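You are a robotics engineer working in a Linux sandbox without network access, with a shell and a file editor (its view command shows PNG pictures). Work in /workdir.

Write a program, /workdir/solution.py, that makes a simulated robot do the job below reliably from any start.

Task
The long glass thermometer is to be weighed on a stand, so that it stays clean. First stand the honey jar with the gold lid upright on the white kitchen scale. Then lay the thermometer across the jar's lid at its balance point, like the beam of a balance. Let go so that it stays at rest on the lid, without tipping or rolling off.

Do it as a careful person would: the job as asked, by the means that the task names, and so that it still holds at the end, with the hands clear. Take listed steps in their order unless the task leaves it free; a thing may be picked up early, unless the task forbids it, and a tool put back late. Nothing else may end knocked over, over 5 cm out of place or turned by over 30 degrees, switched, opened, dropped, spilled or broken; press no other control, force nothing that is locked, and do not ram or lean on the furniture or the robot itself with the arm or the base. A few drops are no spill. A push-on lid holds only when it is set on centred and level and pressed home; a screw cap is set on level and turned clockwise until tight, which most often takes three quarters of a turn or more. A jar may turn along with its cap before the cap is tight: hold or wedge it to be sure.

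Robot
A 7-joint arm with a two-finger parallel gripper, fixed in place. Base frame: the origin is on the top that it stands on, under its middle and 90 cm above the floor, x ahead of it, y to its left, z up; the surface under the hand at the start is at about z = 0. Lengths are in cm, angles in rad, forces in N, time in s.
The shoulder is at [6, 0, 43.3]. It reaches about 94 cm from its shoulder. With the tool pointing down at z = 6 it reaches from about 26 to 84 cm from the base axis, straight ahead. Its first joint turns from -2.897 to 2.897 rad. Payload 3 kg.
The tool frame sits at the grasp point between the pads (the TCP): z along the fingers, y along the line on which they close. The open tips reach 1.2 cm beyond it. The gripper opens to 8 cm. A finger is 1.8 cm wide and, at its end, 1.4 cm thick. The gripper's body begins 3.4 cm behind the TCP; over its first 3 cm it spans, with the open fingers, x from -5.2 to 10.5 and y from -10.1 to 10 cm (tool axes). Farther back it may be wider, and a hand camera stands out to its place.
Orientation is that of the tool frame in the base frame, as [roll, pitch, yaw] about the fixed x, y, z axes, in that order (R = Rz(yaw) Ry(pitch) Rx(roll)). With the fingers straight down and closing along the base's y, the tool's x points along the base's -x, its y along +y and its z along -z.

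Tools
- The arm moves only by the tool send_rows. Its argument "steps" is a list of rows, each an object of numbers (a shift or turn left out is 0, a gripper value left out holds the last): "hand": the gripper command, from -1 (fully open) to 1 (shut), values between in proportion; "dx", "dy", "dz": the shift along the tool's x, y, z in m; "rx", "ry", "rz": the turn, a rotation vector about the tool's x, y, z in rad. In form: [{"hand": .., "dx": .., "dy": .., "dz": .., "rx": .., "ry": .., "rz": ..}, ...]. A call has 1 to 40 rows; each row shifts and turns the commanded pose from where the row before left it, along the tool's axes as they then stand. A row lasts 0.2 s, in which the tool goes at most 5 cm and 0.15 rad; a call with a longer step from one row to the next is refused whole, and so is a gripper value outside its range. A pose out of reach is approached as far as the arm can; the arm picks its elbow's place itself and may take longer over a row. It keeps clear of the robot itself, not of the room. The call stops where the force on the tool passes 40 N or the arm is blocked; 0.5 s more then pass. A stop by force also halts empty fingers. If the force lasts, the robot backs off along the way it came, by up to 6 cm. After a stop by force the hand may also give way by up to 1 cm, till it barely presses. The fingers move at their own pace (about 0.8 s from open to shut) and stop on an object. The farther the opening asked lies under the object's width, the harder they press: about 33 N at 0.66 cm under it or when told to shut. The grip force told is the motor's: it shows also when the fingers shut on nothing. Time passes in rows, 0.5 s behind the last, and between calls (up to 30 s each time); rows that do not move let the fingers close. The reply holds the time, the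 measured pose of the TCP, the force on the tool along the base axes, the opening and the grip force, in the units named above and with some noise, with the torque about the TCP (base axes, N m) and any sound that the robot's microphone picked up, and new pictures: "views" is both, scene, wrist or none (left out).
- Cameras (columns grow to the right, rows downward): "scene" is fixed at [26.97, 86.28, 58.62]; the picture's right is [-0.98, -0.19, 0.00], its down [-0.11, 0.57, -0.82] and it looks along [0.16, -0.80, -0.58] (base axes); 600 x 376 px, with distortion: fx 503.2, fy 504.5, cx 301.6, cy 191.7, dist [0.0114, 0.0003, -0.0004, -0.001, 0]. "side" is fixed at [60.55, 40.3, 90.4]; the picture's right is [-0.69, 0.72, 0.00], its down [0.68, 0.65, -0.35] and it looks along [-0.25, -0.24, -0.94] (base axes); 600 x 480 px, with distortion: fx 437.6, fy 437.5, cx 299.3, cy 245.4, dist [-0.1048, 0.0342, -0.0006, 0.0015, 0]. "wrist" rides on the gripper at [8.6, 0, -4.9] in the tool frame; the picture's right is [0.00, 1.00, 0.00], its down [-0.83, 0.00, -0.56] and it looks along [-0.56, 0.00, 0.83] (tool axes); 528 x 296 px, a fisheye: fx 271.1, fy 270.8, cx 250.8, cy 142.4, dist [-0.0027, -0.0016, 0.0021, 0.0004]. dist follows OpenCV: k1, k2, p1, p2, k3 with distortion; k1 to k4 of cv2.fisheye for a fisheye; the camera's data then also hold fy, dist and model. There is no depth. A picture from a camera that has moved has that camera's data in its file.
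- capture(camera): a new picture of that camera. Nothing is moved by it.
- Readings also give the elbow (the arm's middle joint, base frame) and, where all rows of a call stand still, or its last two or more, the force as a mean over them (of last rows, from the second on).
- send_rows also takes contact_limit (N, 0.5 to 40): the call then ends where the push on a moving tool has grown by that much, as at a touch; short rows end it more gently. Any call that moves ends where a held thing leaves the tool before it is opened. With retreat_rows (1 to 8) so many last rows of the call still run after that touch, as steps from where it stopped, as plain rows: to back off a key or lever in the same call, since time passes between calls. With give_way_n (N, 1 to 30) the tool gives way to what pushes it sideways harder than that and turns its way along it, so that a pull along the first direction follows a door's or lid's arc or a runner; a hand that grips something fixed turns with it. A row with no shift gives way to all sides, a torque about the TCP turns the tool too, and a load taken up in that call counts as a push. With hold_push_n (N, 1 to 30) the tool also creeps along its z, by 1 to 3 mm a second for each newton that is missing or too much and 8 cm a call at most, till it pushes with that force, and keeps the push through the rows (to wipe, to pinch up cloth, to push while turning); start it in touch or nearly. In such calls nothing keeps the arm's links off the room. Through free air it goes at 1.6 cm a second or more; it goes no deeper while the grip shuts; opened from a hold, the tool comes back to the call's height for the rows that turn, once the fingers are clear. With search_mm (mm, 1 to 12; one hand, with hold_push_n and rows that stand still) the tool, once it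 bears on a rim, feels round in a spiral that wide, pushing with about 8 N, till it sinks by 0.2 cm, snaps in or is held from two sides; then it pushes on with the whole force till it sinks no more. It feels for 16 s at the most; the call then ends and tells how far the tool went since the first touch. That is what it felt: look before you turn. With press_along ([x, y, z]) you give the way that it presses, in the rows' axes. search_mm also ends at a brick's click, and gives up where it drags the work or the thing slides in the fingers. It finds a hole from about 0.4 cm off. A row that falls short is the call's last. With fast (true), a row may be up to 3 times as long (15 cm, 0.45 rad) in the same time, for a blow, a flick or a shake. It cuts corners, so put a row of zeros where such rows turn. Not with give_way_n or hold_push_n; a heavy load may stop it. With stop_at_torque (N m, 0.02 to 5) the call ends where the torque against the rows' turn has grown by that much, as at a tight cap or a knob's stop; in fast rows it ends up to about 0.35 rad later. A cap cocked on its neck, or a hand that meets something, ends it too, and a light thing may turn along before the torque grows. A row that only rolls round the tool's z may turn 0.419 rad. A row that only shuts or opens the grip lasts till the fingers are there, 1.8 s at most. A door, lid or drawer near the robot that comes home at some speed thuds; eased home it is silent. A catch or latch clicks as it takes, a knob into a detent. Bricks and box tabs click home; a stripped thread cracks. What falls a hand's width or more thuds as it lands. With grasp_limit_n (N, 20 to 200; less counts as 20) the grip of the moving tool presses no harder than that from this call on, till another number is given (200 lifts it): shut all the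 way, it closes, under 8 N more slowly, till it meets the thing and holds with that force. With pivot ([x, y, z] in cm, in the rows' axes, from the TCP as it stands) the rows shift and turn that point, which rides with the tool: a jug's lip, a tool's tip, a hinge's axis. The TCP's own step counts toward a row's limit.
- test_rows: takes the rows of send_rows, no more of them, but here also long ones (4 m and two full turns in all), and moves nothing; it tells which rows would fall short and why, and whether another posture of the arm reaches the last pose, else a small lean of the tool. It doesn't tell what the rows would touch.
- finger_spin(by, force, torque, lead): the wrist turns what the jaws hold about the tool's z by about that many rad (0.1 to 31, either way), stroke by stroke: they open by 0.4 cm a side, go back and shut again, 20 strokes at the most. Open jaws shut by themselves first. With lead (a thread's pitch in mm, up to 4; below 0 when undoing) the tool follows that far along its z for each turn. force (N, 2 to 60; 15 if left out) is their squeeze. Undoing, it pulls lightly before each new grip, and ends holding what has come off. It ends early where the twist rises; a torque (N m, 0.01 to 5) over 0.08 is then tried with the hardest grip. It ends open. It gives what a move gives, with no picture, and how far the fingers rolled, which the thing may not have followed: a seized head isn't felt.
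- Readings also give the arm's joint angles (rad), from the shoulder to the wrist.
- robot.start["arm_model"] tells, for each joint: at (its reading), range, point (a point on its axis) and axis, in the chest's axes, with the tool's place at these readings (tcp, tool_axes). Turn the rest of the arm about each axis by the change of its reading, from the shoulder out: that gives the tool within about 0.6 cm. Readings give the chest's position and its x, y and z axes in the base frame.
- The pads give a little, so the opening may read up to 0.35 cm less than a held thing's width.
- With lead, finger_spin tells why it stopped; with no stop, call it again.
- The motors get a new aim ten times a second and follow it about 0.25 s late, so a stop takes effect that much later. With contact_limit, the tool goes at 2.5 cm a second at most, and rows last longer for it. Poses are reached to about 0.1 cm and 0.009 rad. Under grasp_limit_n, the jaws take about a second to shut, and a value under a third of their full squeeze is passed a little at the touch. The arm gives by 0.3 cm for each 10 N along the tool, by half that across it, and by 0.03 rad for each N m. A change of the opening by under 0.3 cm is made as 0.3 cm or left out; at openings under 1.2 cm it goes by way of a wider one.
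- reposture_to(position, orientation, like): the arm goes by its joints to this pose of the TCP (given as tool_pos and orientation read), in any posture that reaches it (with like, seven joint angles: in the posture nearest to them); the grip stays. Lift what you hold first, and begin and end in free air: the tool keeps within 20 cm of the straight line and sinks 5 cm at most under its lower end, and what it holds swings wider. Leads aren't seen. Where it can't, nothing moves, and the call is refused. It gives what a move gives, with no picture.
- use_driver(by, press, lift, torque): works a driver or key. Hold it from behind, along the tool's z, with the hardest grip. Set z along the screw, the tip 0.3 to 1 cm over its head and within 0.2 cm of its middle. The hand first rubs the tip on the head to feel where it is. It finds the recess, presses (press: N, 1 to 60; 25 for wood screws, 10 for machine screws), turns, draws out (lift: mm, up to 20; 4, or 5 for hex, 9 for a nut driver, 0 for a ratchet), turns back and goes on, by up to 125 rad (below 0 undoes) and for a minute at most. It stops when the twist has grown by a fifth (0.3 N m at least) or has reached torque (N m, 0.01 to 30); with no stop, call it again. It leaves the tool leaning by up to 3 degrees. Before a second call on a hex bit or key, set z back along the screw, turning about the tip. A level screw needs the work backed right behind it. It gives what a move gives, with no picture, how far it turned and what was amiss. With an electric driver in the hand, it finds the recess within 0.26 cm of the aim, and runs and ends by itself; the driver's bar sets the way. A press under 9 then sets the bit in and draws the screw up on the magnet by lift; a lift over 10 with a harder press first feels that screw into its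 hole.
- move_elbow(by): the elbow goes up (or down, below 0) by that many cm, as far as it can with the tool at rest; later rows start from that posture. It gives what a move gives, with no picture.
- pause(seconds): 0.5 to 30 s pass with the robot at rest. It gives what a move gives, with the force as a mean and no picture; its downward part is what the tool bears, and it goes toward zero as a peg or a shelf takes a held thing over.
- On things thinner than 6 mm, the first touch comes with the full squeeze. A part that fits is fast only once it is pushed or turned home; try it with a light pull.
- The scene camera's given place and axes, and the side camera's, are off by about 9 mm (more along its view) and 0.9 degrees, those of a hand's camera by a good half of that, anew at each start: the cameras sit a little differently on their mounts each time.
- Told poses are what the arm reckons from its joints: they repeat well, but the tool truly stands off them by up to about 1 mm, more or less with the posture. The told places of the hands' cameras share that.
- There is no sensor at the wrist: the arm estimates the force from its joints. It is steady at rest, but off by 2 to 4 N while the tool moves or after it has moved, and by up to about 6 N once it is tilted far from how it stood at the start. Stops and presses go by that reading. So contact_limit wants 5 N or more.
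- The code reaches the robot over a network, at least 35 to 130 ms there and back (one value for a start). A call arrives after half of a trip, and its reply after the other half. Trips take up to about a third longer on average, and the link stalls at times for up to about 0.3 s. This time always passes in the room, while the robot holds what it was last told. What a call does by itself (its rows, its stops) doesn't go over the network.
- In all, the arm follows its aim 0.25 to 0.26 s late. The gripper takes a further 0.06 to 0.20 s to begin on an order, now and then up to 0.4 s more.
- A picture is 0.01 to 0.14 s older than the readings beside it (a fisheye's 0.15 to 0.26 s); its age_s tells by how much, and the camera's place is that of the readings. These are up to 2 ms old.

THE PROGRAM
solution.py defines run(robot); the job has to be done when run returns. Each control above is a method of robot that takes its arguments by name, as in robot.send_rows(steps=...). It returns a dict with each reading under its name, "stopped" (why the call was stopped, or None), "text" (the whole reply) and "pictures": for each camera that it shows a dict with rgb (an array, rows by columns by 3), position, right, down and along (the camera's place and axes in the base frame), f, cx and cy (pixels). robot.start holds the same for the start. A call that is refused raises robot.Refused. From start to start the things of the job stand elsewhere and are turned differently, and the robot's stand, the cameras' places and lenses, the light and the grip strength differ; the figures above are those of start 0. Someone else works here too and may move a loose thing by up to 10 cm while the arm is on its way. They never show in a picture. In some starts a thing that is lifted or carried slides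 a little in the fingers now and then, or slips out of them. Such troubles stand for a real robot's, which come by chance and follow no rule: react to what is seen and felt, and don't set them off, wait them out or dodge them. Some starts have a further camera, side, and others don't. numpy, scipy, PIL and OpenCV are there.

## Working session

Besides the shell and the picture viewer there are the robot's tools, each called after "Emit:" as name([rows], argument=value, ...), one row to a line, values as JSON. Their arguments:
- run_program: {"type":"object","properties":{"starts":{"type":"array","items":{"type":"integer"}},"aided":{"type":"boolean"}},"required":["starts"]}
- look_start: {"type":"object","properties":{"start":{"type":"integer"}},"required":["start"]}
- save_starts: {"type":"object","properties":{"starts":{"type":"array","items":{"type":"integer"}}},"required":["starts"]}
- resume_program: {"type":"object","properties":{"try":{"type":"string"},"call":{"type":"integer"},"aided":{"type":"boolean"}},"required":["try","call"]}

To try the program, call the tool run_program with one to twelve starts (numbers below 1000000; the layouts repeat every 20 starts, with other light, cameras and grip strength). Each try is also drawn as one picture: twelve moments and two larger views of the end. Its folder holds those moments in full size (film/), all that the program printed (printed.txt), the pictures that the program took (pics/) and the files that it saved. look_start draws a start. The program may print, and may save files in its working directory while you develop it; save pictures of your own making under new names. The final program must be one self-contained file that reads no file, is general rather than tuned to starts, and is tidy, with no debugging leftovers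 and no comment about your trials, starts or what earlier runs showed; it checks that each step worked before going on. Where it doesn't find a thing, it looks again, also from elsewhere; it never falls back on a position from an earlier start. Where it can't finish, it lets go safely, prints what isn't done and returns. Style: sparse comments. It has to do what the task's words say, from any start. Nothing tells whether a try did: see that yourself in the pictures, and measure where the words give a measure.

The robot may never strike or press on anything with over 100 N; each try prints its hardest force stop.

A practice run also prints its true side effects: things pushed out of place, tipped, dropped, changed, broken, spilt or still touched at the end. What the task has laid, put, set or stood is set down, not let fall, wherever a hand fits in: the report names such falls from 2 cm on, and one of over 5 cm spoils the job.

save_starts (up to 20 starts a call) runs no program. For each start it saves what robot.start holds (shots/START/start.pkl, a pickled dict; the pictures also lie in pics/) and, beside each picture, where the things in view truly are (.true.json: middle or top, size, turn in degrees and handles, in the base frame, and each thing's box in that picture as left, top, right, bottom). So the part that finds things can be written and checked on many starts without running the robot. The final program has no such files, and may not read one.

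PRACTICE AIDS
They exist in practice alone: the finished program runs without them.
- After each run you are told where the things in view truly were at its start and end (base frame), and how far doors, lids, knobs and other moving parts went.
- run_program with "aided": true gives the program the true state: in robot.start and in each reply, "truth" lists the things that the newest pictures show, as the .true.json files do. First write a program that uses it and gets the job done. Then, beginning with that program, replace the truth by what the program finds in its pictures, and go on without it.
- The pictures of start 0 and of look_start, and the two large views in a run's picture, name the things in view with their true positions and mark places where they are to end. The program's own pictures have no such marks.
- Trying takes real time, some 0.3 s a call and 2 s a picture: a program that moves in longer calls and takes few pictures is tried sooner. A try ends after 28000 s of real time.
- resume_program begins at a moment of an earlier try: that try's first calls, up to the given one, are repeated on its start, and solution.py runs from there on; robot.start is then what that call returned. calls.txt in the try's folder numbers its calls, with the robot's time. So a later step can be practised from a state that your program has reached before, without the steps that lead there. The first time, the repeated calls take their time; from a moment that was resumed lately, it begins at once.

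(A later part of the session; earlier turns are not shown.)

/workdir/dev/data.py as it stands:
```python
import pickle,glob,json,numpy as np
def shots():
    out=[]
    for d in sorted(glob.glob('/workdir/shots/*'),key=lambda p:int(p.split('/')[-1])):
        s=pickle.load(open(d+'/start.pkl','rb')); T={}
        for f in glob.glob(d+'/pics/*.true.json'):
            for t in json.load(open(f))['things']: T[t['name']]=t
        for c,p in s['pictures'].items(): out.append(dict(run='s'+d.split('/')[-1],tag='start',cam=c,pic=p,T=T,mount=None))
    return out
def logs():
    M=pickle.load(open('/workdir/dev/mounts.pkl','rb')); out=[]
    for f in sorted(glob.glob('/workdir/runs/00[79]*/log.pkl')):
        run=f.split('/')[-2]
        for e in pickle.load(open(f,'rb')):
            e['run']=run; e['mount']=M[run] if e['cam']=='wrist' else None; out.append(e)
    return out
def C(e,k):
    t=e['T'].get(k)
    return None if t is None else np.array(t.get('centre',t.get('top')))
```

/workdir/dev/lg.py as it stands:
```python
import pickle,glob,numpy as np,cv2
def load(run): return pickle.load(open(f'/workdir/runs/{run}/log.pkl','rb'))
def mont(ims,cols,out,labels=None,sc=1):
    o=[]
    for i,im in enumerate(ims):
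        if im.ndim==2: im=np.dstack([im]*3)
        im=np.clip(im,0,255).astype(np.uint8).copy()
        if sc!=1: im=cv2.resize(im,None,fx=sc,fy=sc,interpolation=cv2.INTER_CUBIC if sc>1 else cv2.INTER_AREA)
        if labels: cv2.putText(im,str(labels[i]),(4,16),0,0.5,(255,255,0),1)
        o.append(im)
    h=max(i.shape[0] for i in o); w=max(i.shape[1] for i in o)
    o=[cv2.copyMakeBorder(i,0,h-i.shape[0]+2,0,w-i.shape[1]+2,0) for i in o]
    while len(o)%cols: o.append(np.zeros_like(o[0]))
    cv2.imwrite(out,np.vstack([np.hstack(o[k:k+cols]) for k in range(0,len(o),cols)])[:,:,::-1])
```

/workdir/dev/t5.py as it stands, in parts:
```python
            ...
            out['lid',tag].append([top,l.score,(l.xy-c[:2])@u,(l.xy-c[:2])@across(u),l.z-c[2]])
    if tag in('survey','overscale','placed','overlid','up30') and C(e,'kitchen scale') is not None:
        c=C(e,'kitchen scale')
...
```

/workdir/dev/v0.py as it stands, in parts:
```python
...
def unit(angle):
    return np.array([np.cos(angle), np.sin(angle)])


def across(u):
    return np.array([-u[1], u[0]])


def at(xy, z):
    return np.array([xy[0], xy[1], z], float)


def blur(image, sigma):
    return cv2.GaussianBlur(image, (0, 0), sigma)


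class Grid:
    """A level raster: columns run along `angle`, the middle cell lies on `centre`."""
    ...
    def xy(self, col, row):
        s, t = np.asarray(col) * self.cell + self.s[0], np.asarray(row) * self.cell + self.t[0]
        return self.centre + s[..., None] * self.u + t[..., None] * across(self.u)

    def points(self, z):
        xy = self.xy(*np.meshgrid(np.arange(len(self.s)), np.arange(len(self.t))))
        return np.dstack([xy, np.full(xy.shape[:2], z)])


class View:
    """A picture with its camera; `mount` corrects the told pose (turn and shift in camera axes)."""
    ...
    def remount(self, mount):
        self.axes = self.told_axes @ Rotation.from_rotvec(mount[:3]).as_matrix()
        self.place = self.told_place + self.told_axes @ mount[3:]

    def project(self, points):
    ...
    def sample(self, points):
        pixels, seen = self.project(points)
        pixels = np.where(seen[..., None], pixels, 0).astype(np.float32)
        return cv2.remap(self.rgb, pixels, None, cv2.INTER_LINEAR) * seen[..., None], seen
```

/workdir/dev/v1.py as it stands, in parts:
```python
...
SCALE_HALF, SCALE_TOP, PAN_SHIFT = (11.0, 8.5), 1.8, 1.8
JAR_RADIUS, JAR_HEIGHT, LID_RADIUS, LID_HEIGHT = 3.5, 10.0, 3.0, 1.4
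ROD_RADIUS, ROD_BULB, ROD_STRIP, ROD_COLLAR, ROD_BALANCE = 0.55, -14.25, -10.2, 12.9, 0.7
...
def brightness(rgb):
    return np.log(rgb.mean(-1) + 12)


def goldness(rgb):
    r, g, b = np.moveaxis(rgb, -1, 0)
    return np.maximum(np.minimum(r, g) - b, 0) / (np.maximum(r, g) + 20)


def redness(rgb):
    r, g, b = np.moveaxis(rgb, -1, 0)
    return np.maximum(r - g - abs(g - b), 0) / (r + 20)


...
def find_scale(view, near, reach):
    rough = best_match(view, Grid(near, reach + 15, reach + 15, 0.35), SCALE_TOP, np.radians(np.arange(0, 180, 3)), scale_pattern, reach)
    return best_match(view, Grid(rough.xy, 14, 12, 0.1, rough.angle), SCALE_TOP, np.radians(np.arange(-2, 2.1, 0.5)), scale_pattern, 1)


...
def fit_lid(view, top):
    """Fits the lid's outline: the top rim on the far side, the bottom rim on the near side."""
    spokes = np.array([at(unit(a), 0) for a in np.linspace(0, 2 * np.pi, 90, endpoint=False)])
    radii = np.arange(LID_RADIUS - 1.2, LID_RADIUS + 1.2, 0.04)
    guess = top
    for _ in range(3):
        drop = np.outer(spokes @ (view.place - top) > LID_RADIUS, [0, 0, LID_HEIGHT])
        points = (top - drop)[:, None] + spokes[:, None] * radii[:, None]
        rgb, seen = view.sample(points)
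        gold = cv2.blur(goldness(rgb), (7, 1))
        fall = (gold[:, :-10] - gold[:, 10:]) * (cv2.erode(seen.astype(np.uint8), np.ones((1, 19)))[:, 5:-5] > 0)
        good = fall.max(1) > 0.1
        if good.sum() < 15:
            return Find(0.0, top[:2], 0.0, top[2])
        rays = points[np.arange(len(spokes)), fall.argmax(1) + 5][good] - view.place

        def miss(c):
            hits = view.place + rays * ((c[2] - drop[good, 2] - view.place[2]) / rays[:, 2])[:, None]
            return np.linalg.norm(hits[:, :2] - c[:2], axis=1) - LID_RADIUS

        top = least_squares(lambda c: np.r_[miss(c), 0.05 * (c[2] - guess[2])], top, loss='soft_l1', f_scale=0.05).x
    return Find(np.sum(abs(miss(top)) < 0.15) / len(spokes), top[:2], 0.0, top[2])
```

```bash
cd /workdir/dev && cat > t6.py <<'EOF'
from v1 import *
from data import *
from lg import mont
import collections
np.set_printoptions(precision=2,suppress=True,linewidth=200)
acc=collections.defaultdict(list); ims=[]
for e in logs():
    if e['cam']!='wrist' or not e['run'].startswith('009'): continue
    tag=e['tag']
    if tag not in('jar23','jar13','jar9','placed','up30'): continue
    v=View(e['pic'],e['mount']); top=C(e,'lid')+[0,0,0.7]
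    a0=np.arctan2(*(top-v.place)[1::-1])
    ang=np.radians(np.arange(0,360,20))
    spokes=np.array([at(unit(a+a0),0) for a in ang]); radii=np.arange(1.8,4.2,0.02)
    drop=np.outer(spokes@(v.place-top)>3,[0,0,1.4])
    rgb,seen=v.sample((top-drop)[:,None]+spokes[:,None]*radii[:,None])
    gold=cv2.blur(goldness(rgb),(13,1)); fall=gold[:,:-20]-gold[:,20:]
    acc[tag].append(radii[fall.argmax(1)+10])
    if tag=='jar13':
        im=cv2.resize(e['pic']['rgb'],None,fx=3,fy=3,interpolation=cv2.INTER_CUBIC)
        for dz in(0,1.4):
            px,_=v.project(top-[0,0,dz]+3*np.array([at(unit(a),0) for a in np.linspace(0,6.28,60)]))
            for p in px: cv2.circle(im,tuple(((p+0.5)*3).astype(int)),1,(0,255,0),-1)
        ims.append(im[300:800,500:1020])
for k,a in acc.items(): print(k,np.median(a,0))
print(e['T']['lid'])
mont(ims,3,'a.png')
EOF
python t6.py
```

```text
jar23 [2.81 2.86 2.88 2.94 2.98 3.   2.99 2.97 2.93 2.91 2.86 2.84 2.8  2.83 2.78 2.8  2.81 2.82]
jar13 [2.71 2.78 2.8  2.83 2.93 2.97 3.02 3.01 2.94 2.92 2.86 2.83 2.76 2.73 2.69 2.7  2.66 2.64]
jar9 [2.   2.   2.   2.   2.34 2.87 3.03 3.   2.98 2.93 2.9  2.84 2.82 2.68 2.57 2.   2.   2.  ]
placed [2.8  2.81 2.84 2.89 2.85 2.89 2.74 3.03 2.96 2.93 2.93 2.87 2.62 2.73 2.7  2.7  2.76 2.79]
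up30 [2.86 2.9  2.94 2.78 2.75 2.78 2.65 2.97 2.94 2.81 2.96 3.02 2.77 2.68 2.82 2.94 2.89 2.93]
{'name': 'lid', 'centre': [33.1, 23.5, 11.1], 'size': [6.0, 5.9, 1.4], 'yaw': -143.0, 'tilt': 0, 'foot_top_z': [10.4, 11.8]}
```

View /workdir/dev/a.png

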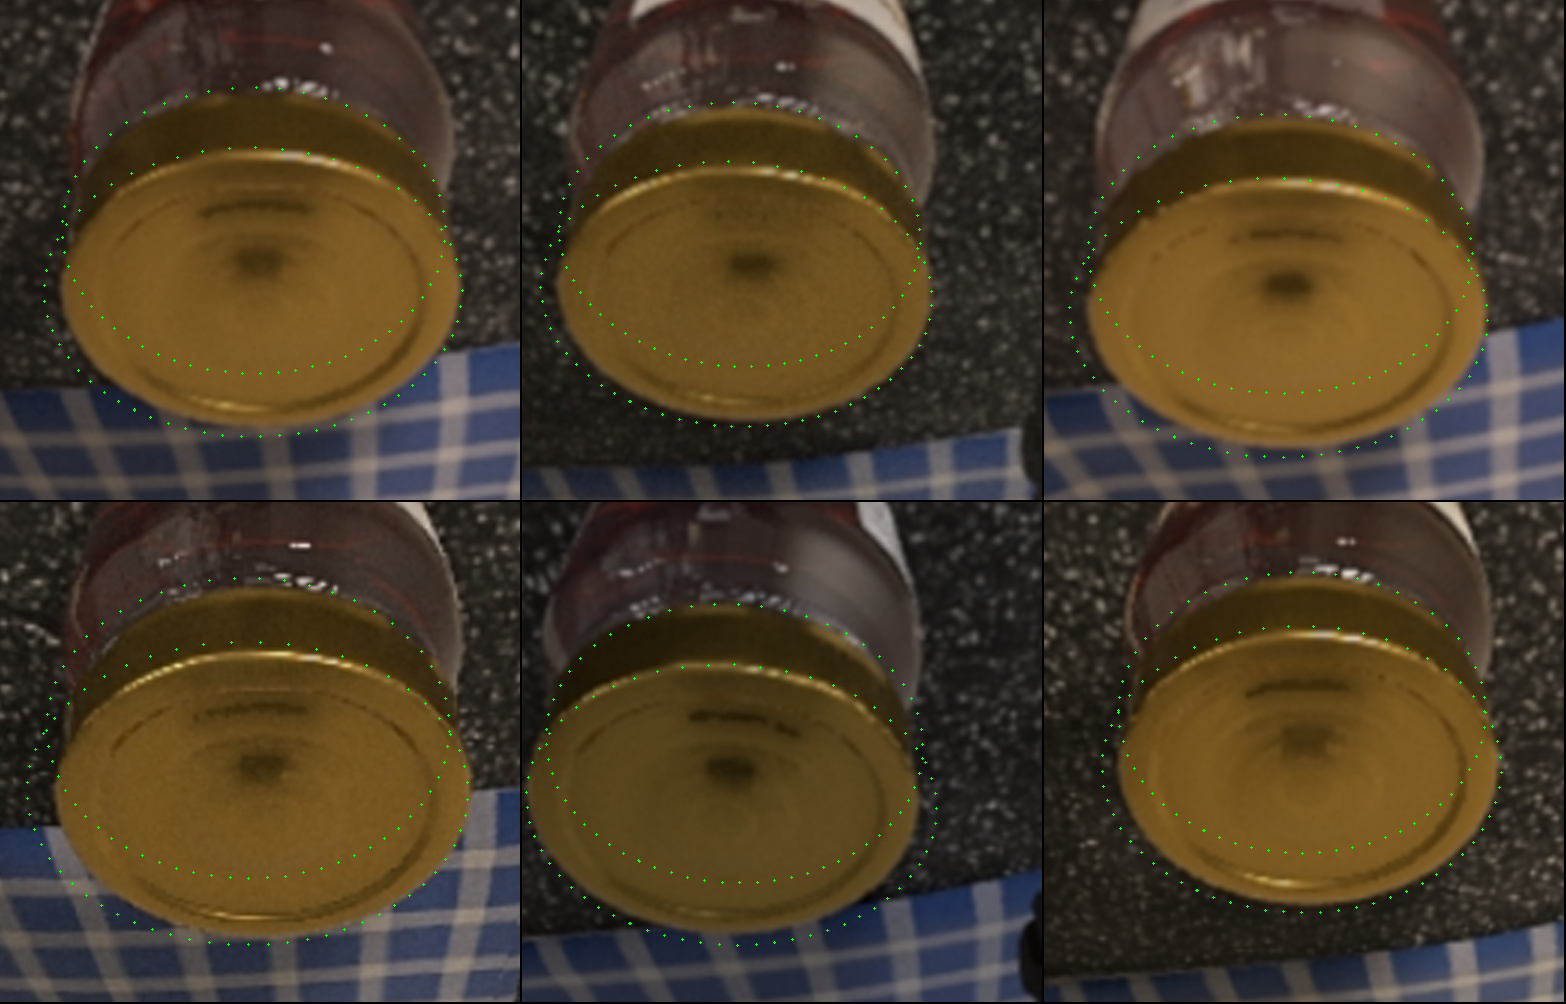

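```bash
cd /workdir/dev && python - <<'EOF'
import re
s=open('v1.py').read()
s=s.replace("JAR_RADIUS, JAR_HEIGHT, LID_RADIUS, LID_HEIGHT = 3.5, 10.0, 3.0, 1.4","JAR_RADIUS, JAR_HEIGHT, LID_RADIUS, LID_EDGE, LID_HEIGHT = 3.5, 10.0, 2.89, 0.15, 1.45")
s=s.replace("drop = np.outer(spokes @ (view.place - top) > LID_RADIUS, [0, 0, LID_HEIGHT])","drop = np.outer(np.where(spokes @ (view.place - top) > LID_RADIUS, LID_HEIGHT, LID_EDGE), [0, 0, 1])")
open('v1.py','w').write(s)
s=open('t5.py').read()
s=s.replace("    if tag in('survey','overscale'","    continue\n    if tag in('survey','overscale'")
open('t5b.py','w').write(s)
EOF
python t5b.py
```

```text
('lid', 'jar13') 21 min [ 0.27  1.   -0.11 -0.21 -0.07] med [0.31 1.   0.   0.1  0.03] max [0.33 1.   0.14 0.22 0.12]
('lid', 'jar23') 21 min [ 0.27  0.88 -0.12 -0.26 -0.12] med [ 0.32  1.   -0.05  0.07  0.11] max [0.33 1.   0.16 0.21 0.2 ]
('lid', 'jar9') 18 min [ 0.23  0.6  -0.02 -0.21 -0.12] med [ 0.27  0.68  0.02  0.1  -0.03] max [0.33 1.   0.23 0.21 0.03]
('lid', 'jargrip') 4 min [ 0.24  0.6  -0.06 -0.04 -0.01] med [ 0.25  0.64 -0.01  0.1  -0.  ] max [0.27 0.74 0.02 0.11 0.01]
('lid', 'jarheld') 8 min [ 0.19  0.6  -0.06 -0.15  0.01] med [0.23 0.72 0.02 0.08 0.04] max [0.29 1.   0.1  0.16 0.11]
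('lid', 'jarheld2') 4 min [ 0.19  0.6  -0.02 -0.1   0.05] med [0.21 0.64 0.01 0.08 0.06] max [0.24 0.76 0.09 0.1  0.08]
('lid', 'overlid') 10 min [ 0.19  0.77 -0.12 -0.14 -0.06] med [0.2  0.8  0.06 0.06 0.01] max [0.24 0.82 0.16 0.14 0.06]
('lid', 'overscale') 7 min [ 0.18  0.59 -0.09 -0.14 -0.02] med [0.22 0.69 0.   0.08 0.04] max [0.27 0.99 0.12 0.17 0.12]
('lid', 'placed') 10 min [ 0.26  0.77 -0.01 -0.14 -0.26] med [ 0.28  0.89  0.06  0.06 -0.09] max [0.33 0.97 0.21 0.13 0.  ]
('lid', 'survey') 30 min [ 0.15  0.14 -1.23 -5.57 -8.97] med [ 0.3   0.84 -0.11 -0.05  0.44] max [0.32 0.99 7.5  1.08 1.04]
('lid', 'touch') 10 min [ 0.11  0.56 -0.09 -0.11 -0.38] med [ 0.13  0.59  0.03  0.09 -0.03] max [0.22 0.61 0.18 0.13 0.02]
('lid', 'up18') 10 min [ 0.22  0.77 -0.06 -0.13 -0.09] med [ 0.23  0.85  0.08  0.04 -0.03] max [0.28 0.88 0.15 0.09 0.03]
('lid', 'up30') 10 min [ 0.22  0.58 -0.31 -0.17 -0.06] med [ 0.24  0.73 -0.04 -0.07  0.18] max [0.28 0.83 0.11 0.15 0.4 ]
```

```bash
cd /workdir/dev && cat > v2.py <<'EOF'
from v1 import *


class Counter:
    """The speckled top as the wrist camera saw it: it gives the camera's mount and the free space."""

    def __init__(self, centre):
        self.grid = Grid(centre, 45, 45, 0.16)
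        self.mount = np.zeros(6)
        self.views, self.ties = [], []

    def grain(self, view):
        rgb, seen = view.sample(self.grid.points(0.0))
        light = brightness(rgb)
        return (blur(light, 0.8) - blur(light, 3)) * (cv2.erode(seen.astype(np.uint8), np.ones((13, 13))) > 0)

    def add(self, view):
        new = self.grain(view)
        for old in self.views[-4:]:
            spots = np.array(list(matching_patches(new, self.grain(old))))
            if len(spots) > 5:
                ends = [np.c_[self.grid.xy(*spots[:, k].T), np.zeros(len(spots))] for k in (0, 1)]
                self.ties.append((view, old, (ends[0] - view.place) @ view.axes, old.project(ends[1])[0]))
        self.views.append(view)
        self.mount = least_squares(self.misfit, self.mount, loss='cauchy', f_scale=0.7).x
        self.misfit(self.mount)

    def misfit(self, mount):
        for view in self.views:
            view.remount(mount)
        errors = [mount / [0.01, 0.01, 0.01, 0.5, 0.5, 0.5]]
        for a, b, rays, pixels in self.ties:
            errors.append((b.project(a.on_level(rays @ a.axes.T, 0.0))[0] - pixels).ravel())
        return np.concatenate(errors)

    def bare(self):
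        """For each view, where it shows the same speckles as a view from another place."""
        grains = [np.tanh(g / (blur(abs(g), 5) + 0.005)) for g in map(self.grain, self.views)]
        power = [blur(g * g, 4) + 0.05 for g in grains]
        bare = [np.zeros(g.shape, bool) for g in grains]
        for i, j in zip(*np.triu_indices(len(grains), 1)):
            if np.linalg.norm(self.views[i].place - self.views[j].place) > 6:
                same = blur(grains[i] * grains[j], 4) > 0.5 * np.sqrt(power[i] * power[j])
                bare[i] |= same
                bare[j] |= same
        return bare


def matching_patches(a, b, half=15, search=18):
    edge = half + search
    for row in range(edge, a.shape[0] - edge, 26):
        for col in range(edge, a.shape[1] - edge, 26):
            patch = a[row - half:row + half + 1, col - half:col + half + 1]
            area = b[row - edge:row + edge + 1, col - edge:col + edge + 1]
            if not patch.all() or not b[row, col]:
                continue
            score = cv2.matchTemplate(area, patch, cv2.TM_CCOEFF_NORMED)
            _, top, _, (c, r) = cv2.minMaxLoc(score)
            if top > 0.45 and np.sum(score > 0.7 * top) < 25 and 0 < min(c, r) and max(c, r) < 2 * search:
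                fine = [(p[0] - p[2]) / (2 * (p[0] - 2 * p[1] + p[2])) for p in (score[r, c - 1:c + 2], score[r - 1:r + 2, c])]
                yield (col, row), (col + c - search + fine[0], row + r - search + fine[1])


def on_level(self, rays, z):
    return self.place + rays * ((z - self.place[2]) / rays[..., 2])[..., None]
View.on_level = on_level
EOF
cat > t7.py <<'EOF'
from v2 import *
from data import *
from lg import mont
import time
np.set_printoptions(precision=2,suppress=True,linewidth=200)
L=logs(); ims=[]; lab=[]
for run in sorted({e['run'] for e in L if e['run'][:3]=='009'}):
    E=[e for e in L if e['run']==run and e['cam']=='wrist' and e['tag'] in('survey','jar23','placed','rod26')][:6]
    c=Counter((50,28)); t=time.time()
    for e in E:
        c.add(View(e['pic'],c.mount)); print(run,e['tag'],np.degrees(c.mount[:3]),c.mount[3:],len(c.ties))
    print('   ref',np.degrees(e['mount'][:3]),e['mount'][3:],round(time.time()-t,1))
    B=c.bare()
    for k in (2,5):
        rgb,_=c.views[k].sample(c.grid.points(0.)); rgb=rgb*1.4; rgb[...,1]+=50*B[k]; ims.append(rgb); lab.append(run)
mont(ims,4,'a.png',lab,0.72)
EOF
python t7.py
```

```text
009_start13 survey [0. 0. 0.] [0. 0. 0.] 0
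009_start13 survey [ 0.15 -0.4  -0.17] [ 0.04 -0.03 -0.01] 1
009_start13 survey [ 0.22 -0.49 -0.24] [0.09 0.04 0.  ] 3
009_start13 jar23 [ 0.23 -0.37 -0.41] [ 0.07  0.08 -0.09] 5
009_start13 placed [ 0.25 -0.36 -0.39] [ 0.04  0.08 -0.03] 9
009_start13 rod26 [ 0.27 -0.34 -0.4 ] [ 0.03  0.1  -0.05] 13
   ref [ 0.26 -0.34 -0.42] [ 0.04  0.1  -0.02] 1.2
009_start17 survey [0. 0. 0.] [0. 0. 0.] 0
009_start17 survey [-0.62 -0.02 -0.06] [ 0.45 -0.61 -0.05] 1
009_start17 survey [-0.62 -0.05 -0.09] [ 0.47 -0.61 -0.06] 3
009_start17 jar23 [-0.66 -0.22  0.16] [ 0.53 -0.36 -0.84] 5
009_start17 placed [-0.71 -0.18  0.13] [ 0.51 -0.41 -0.81] 9
009_start17 rod26 [-0.71 -0.21  0.06] [ 0.55 -0.42 -0.78] 13
   ref [-0.71 -0.2   0.05] [ 0.55 -0.41 -0.75] 1.1
009_start19 survey [0. 0. 0.] [0. 0. 0.] 0
009_start19 survey [ 0.14  0.01 -0.03] [ 0.23 -0.33 -0.06] 1
009_start19 survey [ 0.18 -0.05 -0.08] [ 0.27 -0.3  -0.08] 3
009_start19 jar23 [ 0.17 -0.26  0.21] [ 0.33 -0.34 -0.  ] 5
009_start19 placed [ 0.18 -0.22  0.2 ] [ 0.3  -0.33  0.02] 9
009_start19 rod26 [ 0.18 -0.22  0.22] [ 0.3  -0.33  0.02] 13
   ref [ 0.17 -0.22  0.22] [ 0.29 -0.34  0.04] 1.0
009_start4 survey [0. 0. 0.] [0. 0. 0.] 0
009_start4 survey [-0.23  0.17  0.09] [0.03 0.18 0.06] 1
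009_start4 survey [-0.18  0.13  0.07] [0.06 0.23 0.07] 3
009_start4 jar23 [-0.16  0.32 -0.23] [0.01 0.04 0.58] 5
009_start4 placed [-0.13  0.35 -0.17] [-0.03  0.07  0.56] 9
009_start4 rod26 [-0.13  0.33 -0.19] [-0.02  0.07  0.58] 13
   ref [-0.14  0.33 -0.2 ] [-0.01  0.05  0.63] 1.1
009_start5 survey [0. 0. 0.] [0. 0. 0.] 0
009_start5 survey [0.07 0.72 0.08] [ 0.51 -0.23 -0.06] 1
009_start5 survey [0.17 0.47 0.08] [ 0.66 -0.15 -0.05] 3
009_start5 jar23 [0.15 0.06 0.65] [ 0.78 -0.13 -0.11] 5
009_start5 placed [0.13 0.08 0.67] [ 0.74 -0.15 -0.09] 9
009_start5 rod26 [0.14 0.09 0.65] [ 0.74 -0.14 -0.1 ] 13
   ref [0.12 0.05 0.72] [ 0.74 -0.15 -0.1 ] 1.3
009_start9 survey [0. 0. 0.] [0. 0. 0.] 0
009_start9 survey [ 0.43 -0.41 -0.19] [ 0.07 -0.06 -0.02] 1
009_start9 survey [ 0.49 -0.43 -0.22] [ 0.1   0.   -0.03] 3
009_start9 jar23 [ 0.46 -0.37 -0.33] [ 0.09  0.23 -0.69] 6
009_start9 placed [ 0.49 -0.37 -0.32] [ 0.08  0.26 -0.71] 10
009_start9 rod26 [ 0.48 -0.38 -0.34] [ 0.1   0.25 -0.69] 14
   ref [ 0.45 -0.37 -0.35] [ 0.09  0.23 -0.64] 1.3
```

View /workdir/dev/a.png

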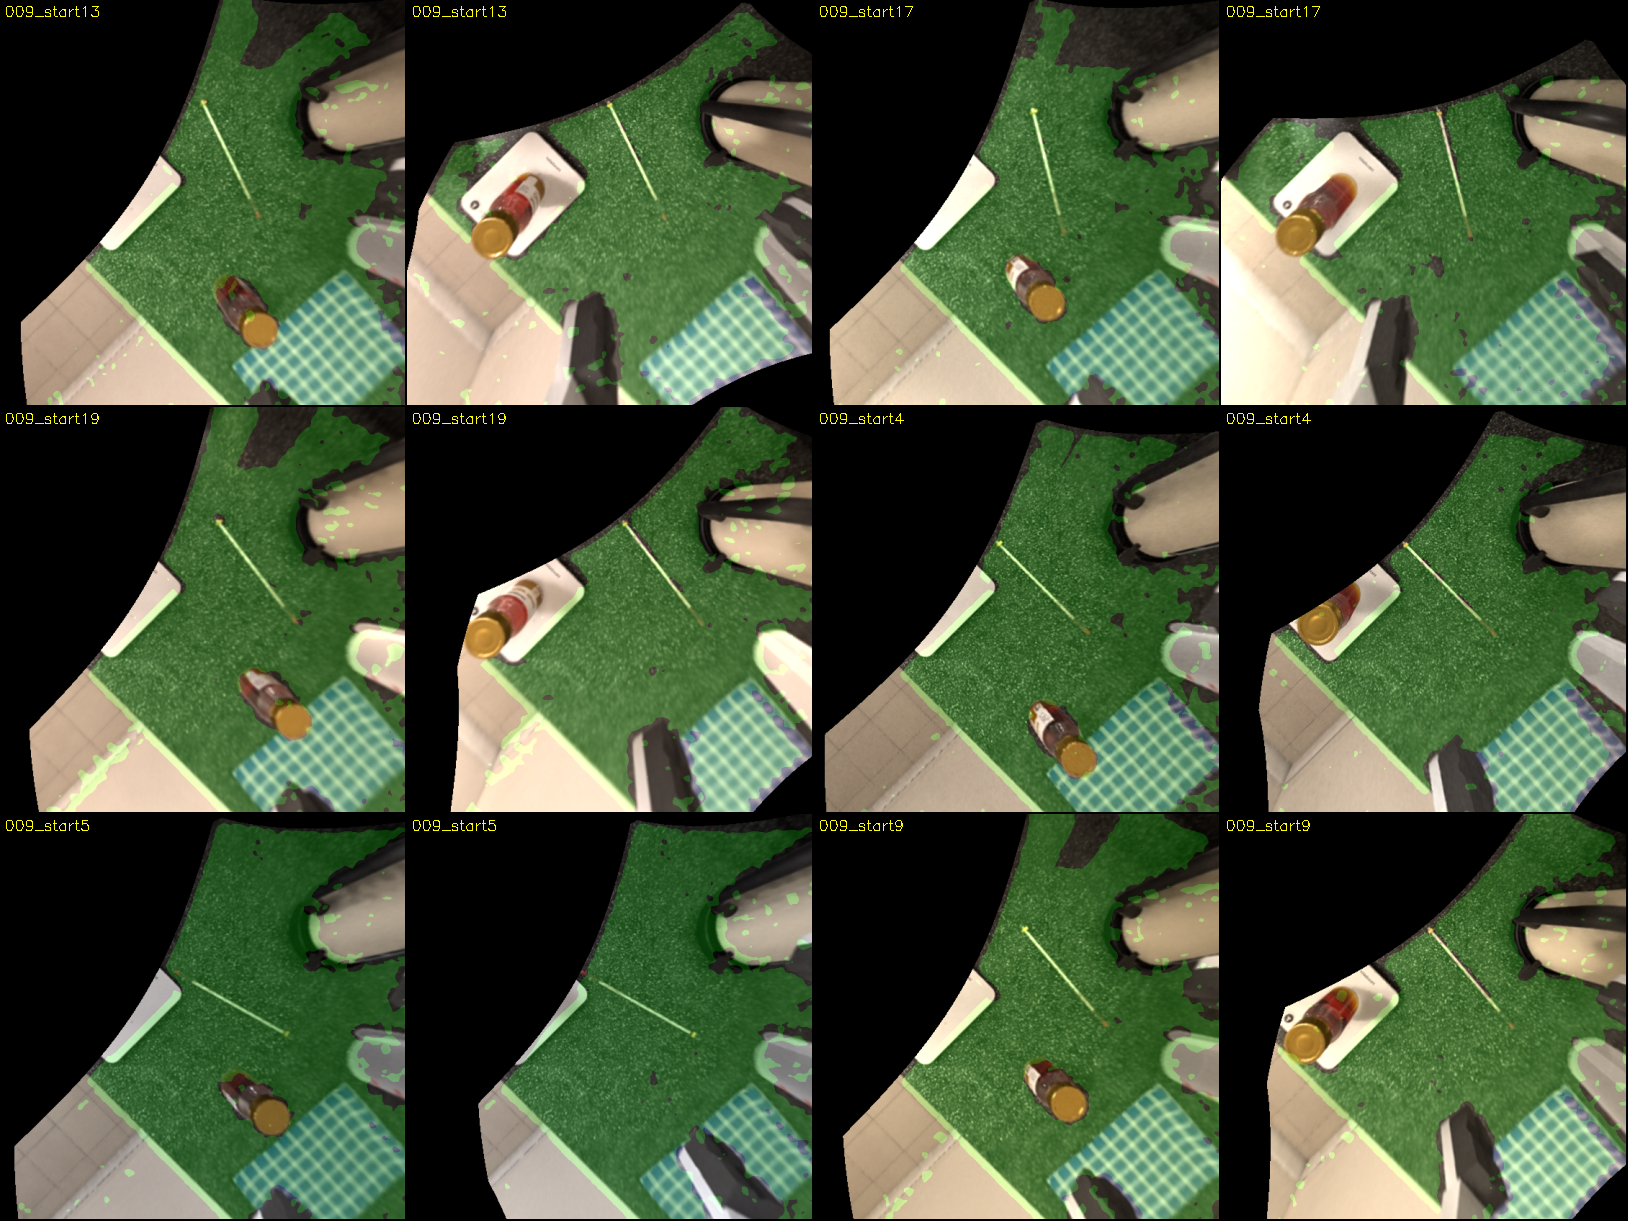

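```bash
cd /workdir/dev && cat >> v2.py <<'EOF'


def clean(mask):
    mask = cv2.morphologyEx(mask.astype(np.uint8), cv2.MORPH_CLOSE, np.ones((7, 7)))
    mask = cv2.morphologyEx(mask, cv2.MORPH_OPEN, np.ones((21, 21)))
    return cv2.erode(mask, np.ones((7, 7)))


def unseen_height(c, area, levels=np.arange(4, 25.1, 1.5)):
    """Per cell of `area`, the top of the space that no line of sight to bare counter passes."""
    bare = [clean(b) for b in c.bare()]
    height = np.zeros((len(area.t), len(area.s)))
    for z in levels:
        points, free = area.points(z), False
        for view, mask in zip(c.views, bare):
            if view.place[2] > z + 2:
                cells = (view.on_level(points - view.place, 0.0)[..., :2] - c.grid.xy(0, 0)) / c.grid.cell
                free = free | (cv2.remap(mask, cells.astype(np.float32), None, cv2.INTER_NEAREST) > 0)
        height[~free] = z
    return height
EOF
cat > t8.py <<'EOF'
from v2 import *
from data import *
from lg import mont
import time
L=logs(); ims=[]; lab=[]
TH='lab thermometer'
for run in sorted({e['run'] for e in L if e['run'][:3]=='009'}):
    E=[e for e in L if e['run']==run and e['cam']=='wrist' and e['tag'] in('survey','jar23','placed','rod26')][:6]
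    c=Counter((50,28)); t=time.time()
    for e in E: c.add(View(e['pic'],c.mount))
    area=Grid((58,24),30,30,0.5); t=time.time()
    h=unseen_height(c,area); print(time.time()-t)
    im=cv2.applyColorMap((h*10).astype(np.uint8),cv2.COLORMAP_VIRIDIS)[...,::-1].copy(); im=cv2.resize(im,None,fx=4,fy=4,interpolation=0)
    px=lambda p:tuple((((np.array(p[:2])-area.xy(0,0))/0.5+0.5)*4).astype(int))
    r=C(e,TH)[:2]; u=unit(np.radians(e['T'][TH]['yaw']))
    cv2.line(im,px(r-15*u),px(r+15*u),(255,255,255),2)
    cv2.polylines(im,[np.array([px(r+a*u+b*across(u)) for a,b in((3.3,10.2),(3.3,-10.2),(-3.3,-10.2),(-3.3,10.2))])],True,(255,0,0),2)
    cv2.circle(im,px((78.1,9)),72,(255,0,0),1); cv2.line(im,px((70,7)),px((64.5,5.4)),(255,0,0),3)
    ims.append(im); lab.append(run)
mont(ims,3,'a.png',lab)
EOF
python t8.py
```

```text
0.3684380054473877
0.3454716205596924
0.3479311466217041
0.3452737331390381
0.3549468517303467
0.36103200912475586
```

View /workdir/dev/a.png

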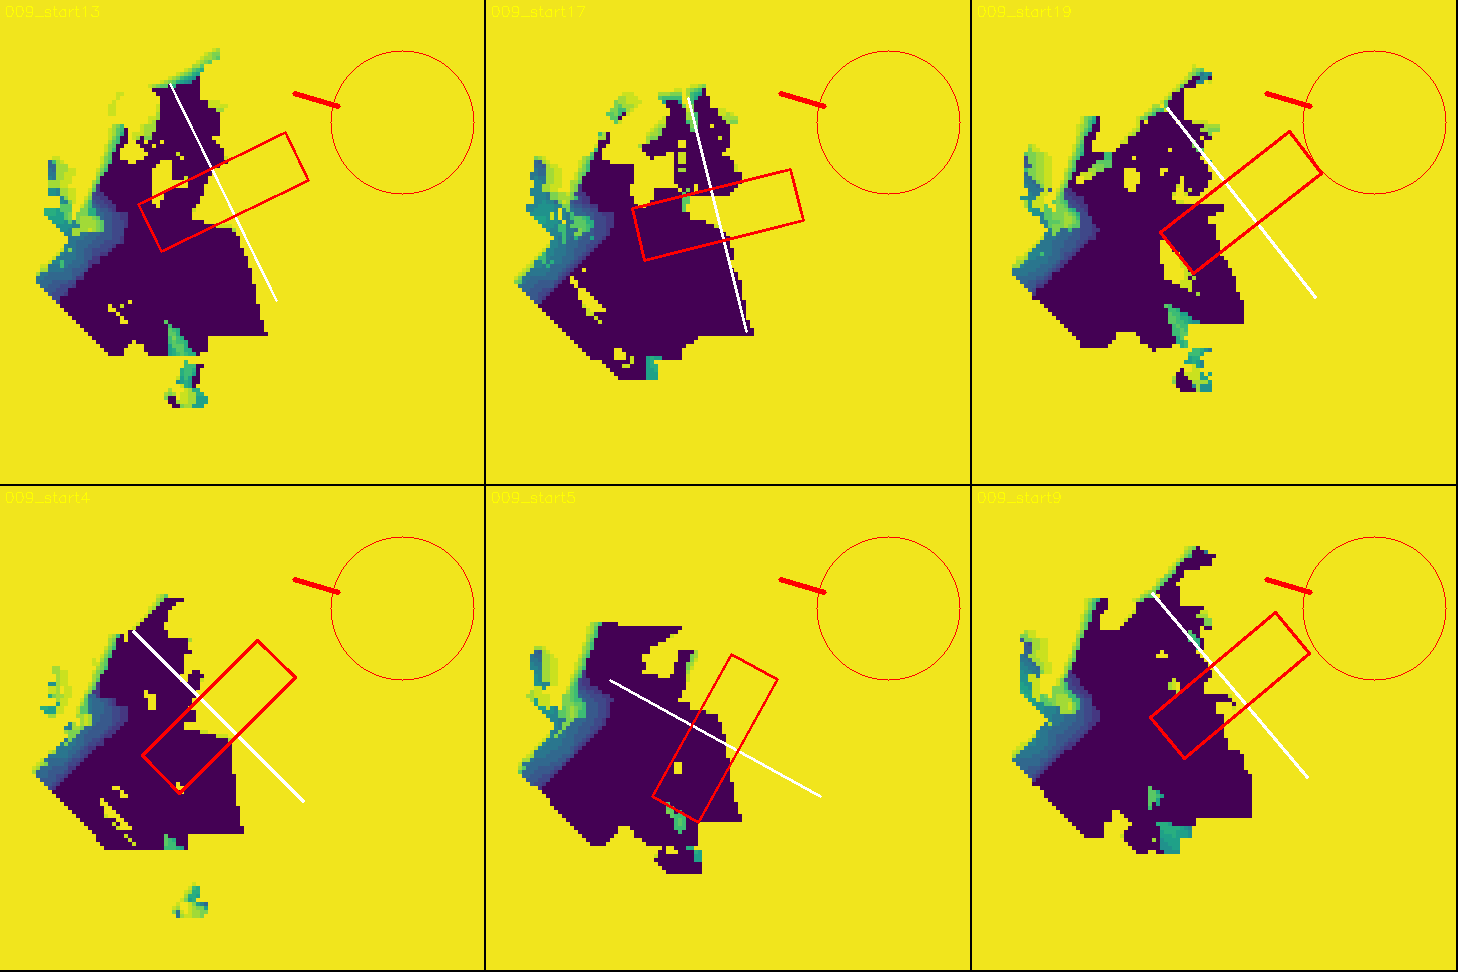

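```bash
cd /workdir/dev && cat > t9.py <<'EOF'
from v1 import *
from data import *
TH='lab thermometer'
rng=np.random.default_rng(0)
S=[e for e in shots() if e['cam']=='scene']
res=[];nom=[]
def clearance(c,u,obs):
    d=obs[:,:2]-c; a=np.maximum(abs(d@u)-3.3,0); b=np.maximum(abs(d@across(u))-10.2,0)
    return (np.hypot(a,b)-obs[:,2]).min()
for e in S:
    pan=C(e,'kitchen scale pan')[:2]; sh=pan-[33.1,23.5]
    obs=np.array([[78.1,9,8.5],[70.2,16.9,1.5],[69,6.7,1.3],[67.4,6.2,1.3],[65.8,5.8,1.3],[85.9,36.5,6],[80.3,30.8,1.5],[33.1,23.5,3.5]]); obs[:,:2]+=sh
    c0=C(e,TH)[:2]; u=unit(np.radians(e['T'][TH]['yaw']))
    nom.append(round(clearance(c0+0.7*u,u,obs),1))
    for k in range(300):
        c=c0+rng.uniform(5,10)*unit(rng.uniform(0,6.28))
        pts=c+np.linspace(-15,15,31)[:,None]*u
        if (np.linalg.norm(pts-obs[0,:2],axis=1)<10.5).any(): continue
        d=pts-(pan+[-1.27,1.27])
        if ((abs(d@unit(2.356))<12)&(abs(d@unit(0.785))<9.5)).any(): continue
        o=[x for x in sorted(np.arange(-13,12.1,1),key=abs) if clearance(c+(0.7+x)*u,u,obs)>1.5]
        res.append((abs(o[0]) if o else 99, clearance(c+0.7*u,u,obs)))
print(nom); res=np.array(res)
for t in (0,2,4,6,8,10,13): print(t,(res[:,0]<=t).mean().round(3))
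print('true hits at centre',(res[:,1]<=0).mean())
EOF
python t9.py; cd ..; grep -h "rod moved" runs/*/printed.txt; python -c "
import pickle;d=pickle.load(open('shots/0/start.pkl','rb'));m=d['arm_model'];print(m if not isinstance(m,dict) else {k:v for k,v in m.items()})" | cut -c1-1500
```

```text
[np.float64(3.9), np.float64(3.1), np.float64(1.4), np.float64(0.8), np.float64(4.6), np.float64(4.0), np.float64(6.9), np.float64(6.6), np.float64(-1.0), np.float64(1.1), np.float64(3.5), np.float64(1.1), np.float64(0.3), np.float64(2.9), np.float64(2.5), np.float64(2.3), np.float64(4.1), np.float64(2.3), np.float64(2.7), np.float64(-0.4)]
0 0.526
2 0.585
4 0.671
6 0.763
8 0.826
10 0.888
13 0.952
true hits at centre 0.3594044477949491
rod moved rod1 [-3.6 -4.   0. ] 0
rod moved rod1 [-9.6  1.7  0. ] 1
rod moved rod1 [1.4 8.9 0. ] 1
rod moved rod1 [-4.8 -7.7  0. ] 1
{'at': [0.50702, 0.11711, 0.01937, 2.41676, -0.00401, 0.60755, 0.53075], 'range': [[-2.86234, 2.86234], [-1.72788, 1.72788], [-2.86234, 2.86234], [0.10472, 3.03687], [-2.86234, 2.86234], [-0.57596, 3.12414], [-3.64774, 2.07694]], 'point': [[6.0, 0.0, 0.0], [6.0, 0.0, 0.0], [9.23, 1.79, 31.39], [16.31, 5.91, 30.42], [41.1, 20.38, 3.61], [41.1, 20.38, 3.61], [48.69, 24.82, -7.09]], 'axis': [[0.0, 0.0, 1.0], [-0.4856, 0.8742, 0.0], [0.1022, 0.0568, 0.9931], [-0.5022, 0.8647, 0.0023], [0.4928, 0.2883, -0.821], [-0.505, 0.8631, 0.0], [0.0001, 0.0001, -1.0]], 'slides': [False, False, False, False, False, False, False], 'tcp': [48.7, 24.82, -17.09], 'tool_axes': [[-1.0, 0.0014, -0.0001], [0.0014, 1.0, 0.0001], [0.0001, 0.0001, -1.0]]}
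```

```bash
cd /workdir/dev && cat > t10.py <<'EOF'
from v2 import *
from data import *
from lg import mont
np.set_printoptions(precision=2,suppress=True,linewidth=200)
TH='lab thermometer'
L=logs(); ims=[];lab=[]
def ends(v,xy,ang):
    g=Grid(xy,10,7.5,0.1,ang); rgb,seen=v.sample(g.points(1.8))
    light=brightness(rgb); dark=cv2.morphologyEx(light,cv2.MORPH_BLACKHAT,np.ones((35,35)))
    return [dark[:,m].mean() if seen[:,m].all() else np.nan for m in (g.s<-6,g.s>6)],rgb
for e in L+shots():
    if e['tag'] not in('survey','start') or C(e,'kitchen scale') is None: continue
    if e['tag']=='start' and (e['cam']=='wrist' or e['run'][0]!='s'): continue
    v=View(e['pic'],e['mount']); c=C(e,'kitchen scale')
    if e['cam']!='wrist':
        f=find_scale(v,c[:2],5); c=f.xy
    d,rgb=ends(v,c,np.radians(135))
    if np.isfinite(d).all(): ims.append(rgb); lab.append('%.3f %.3f'%tuple(d))
mont(ims[:64],8,'a.png',lab)
print(len(ims))

def profile(v,xy,ang):
    g=Grid(xy,16,0.2,0.05,ang); rgb,seen=v.sample(g.points(0.55))
    light=brightness(rgb).mean(0)[None]
    return (blur(light,2)-blur(light,10))[0], blur(redness(rgb).mean(0)[None],4)[0], blur(goldness(rgb).mean(0)[None],4)[0], seen.all(0), g.s
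import matplotlib; matplotlib.use('Agg'); import matplotlib.pyplot as plt
fig,ax=plt.subplots(6,2,figsize=(16,12)); k=0
W=[e for e in L if e['cam']=='wrist']
for a,b in zip(W,W[1:]):
    if a['tag']=='rod8' and b['tag']=='rod1' and k<12:
        mv=C(b,TH)-C(a,TH); u=unit(np.radians(a['T'][TH]['yaw']))
        if abs(mv[:2]@across(u))>0.5: continue
        for e,ls in((a,'-'),(b,'--')):
            m,r,g,seen,s=profile(View(e['pic'],e['mount']),C(a,TH),np.radians(a['T'][TH]['yaw']))
            for y,c in((m*2,'k'),(r,'r'),(g,'y')): ax.flat[k].plot(s,np.where(seen,y,np.nan),c+ls)
        ax.flat[k].set_ylim(-0.3,0.5); ax.flat[k].set_title(a['run']+' moved %.1f'%(mv[:2]@u)); k+=1
plt.tight_layout(); plt.savefig('b.png',dpi=95)
EOF
python t10.py
```

```text
37Traceback (most recent call last):
  File "/workdir/dev/t10.py", line 26, in <module>
    import matplotlib; matplotlib.use('Agg'); import matplotlib.pyplot as plt
    ^^^^^^^^^^^^^^^^^
ModuleNotFoundError: No module named 'matplotlib'
```

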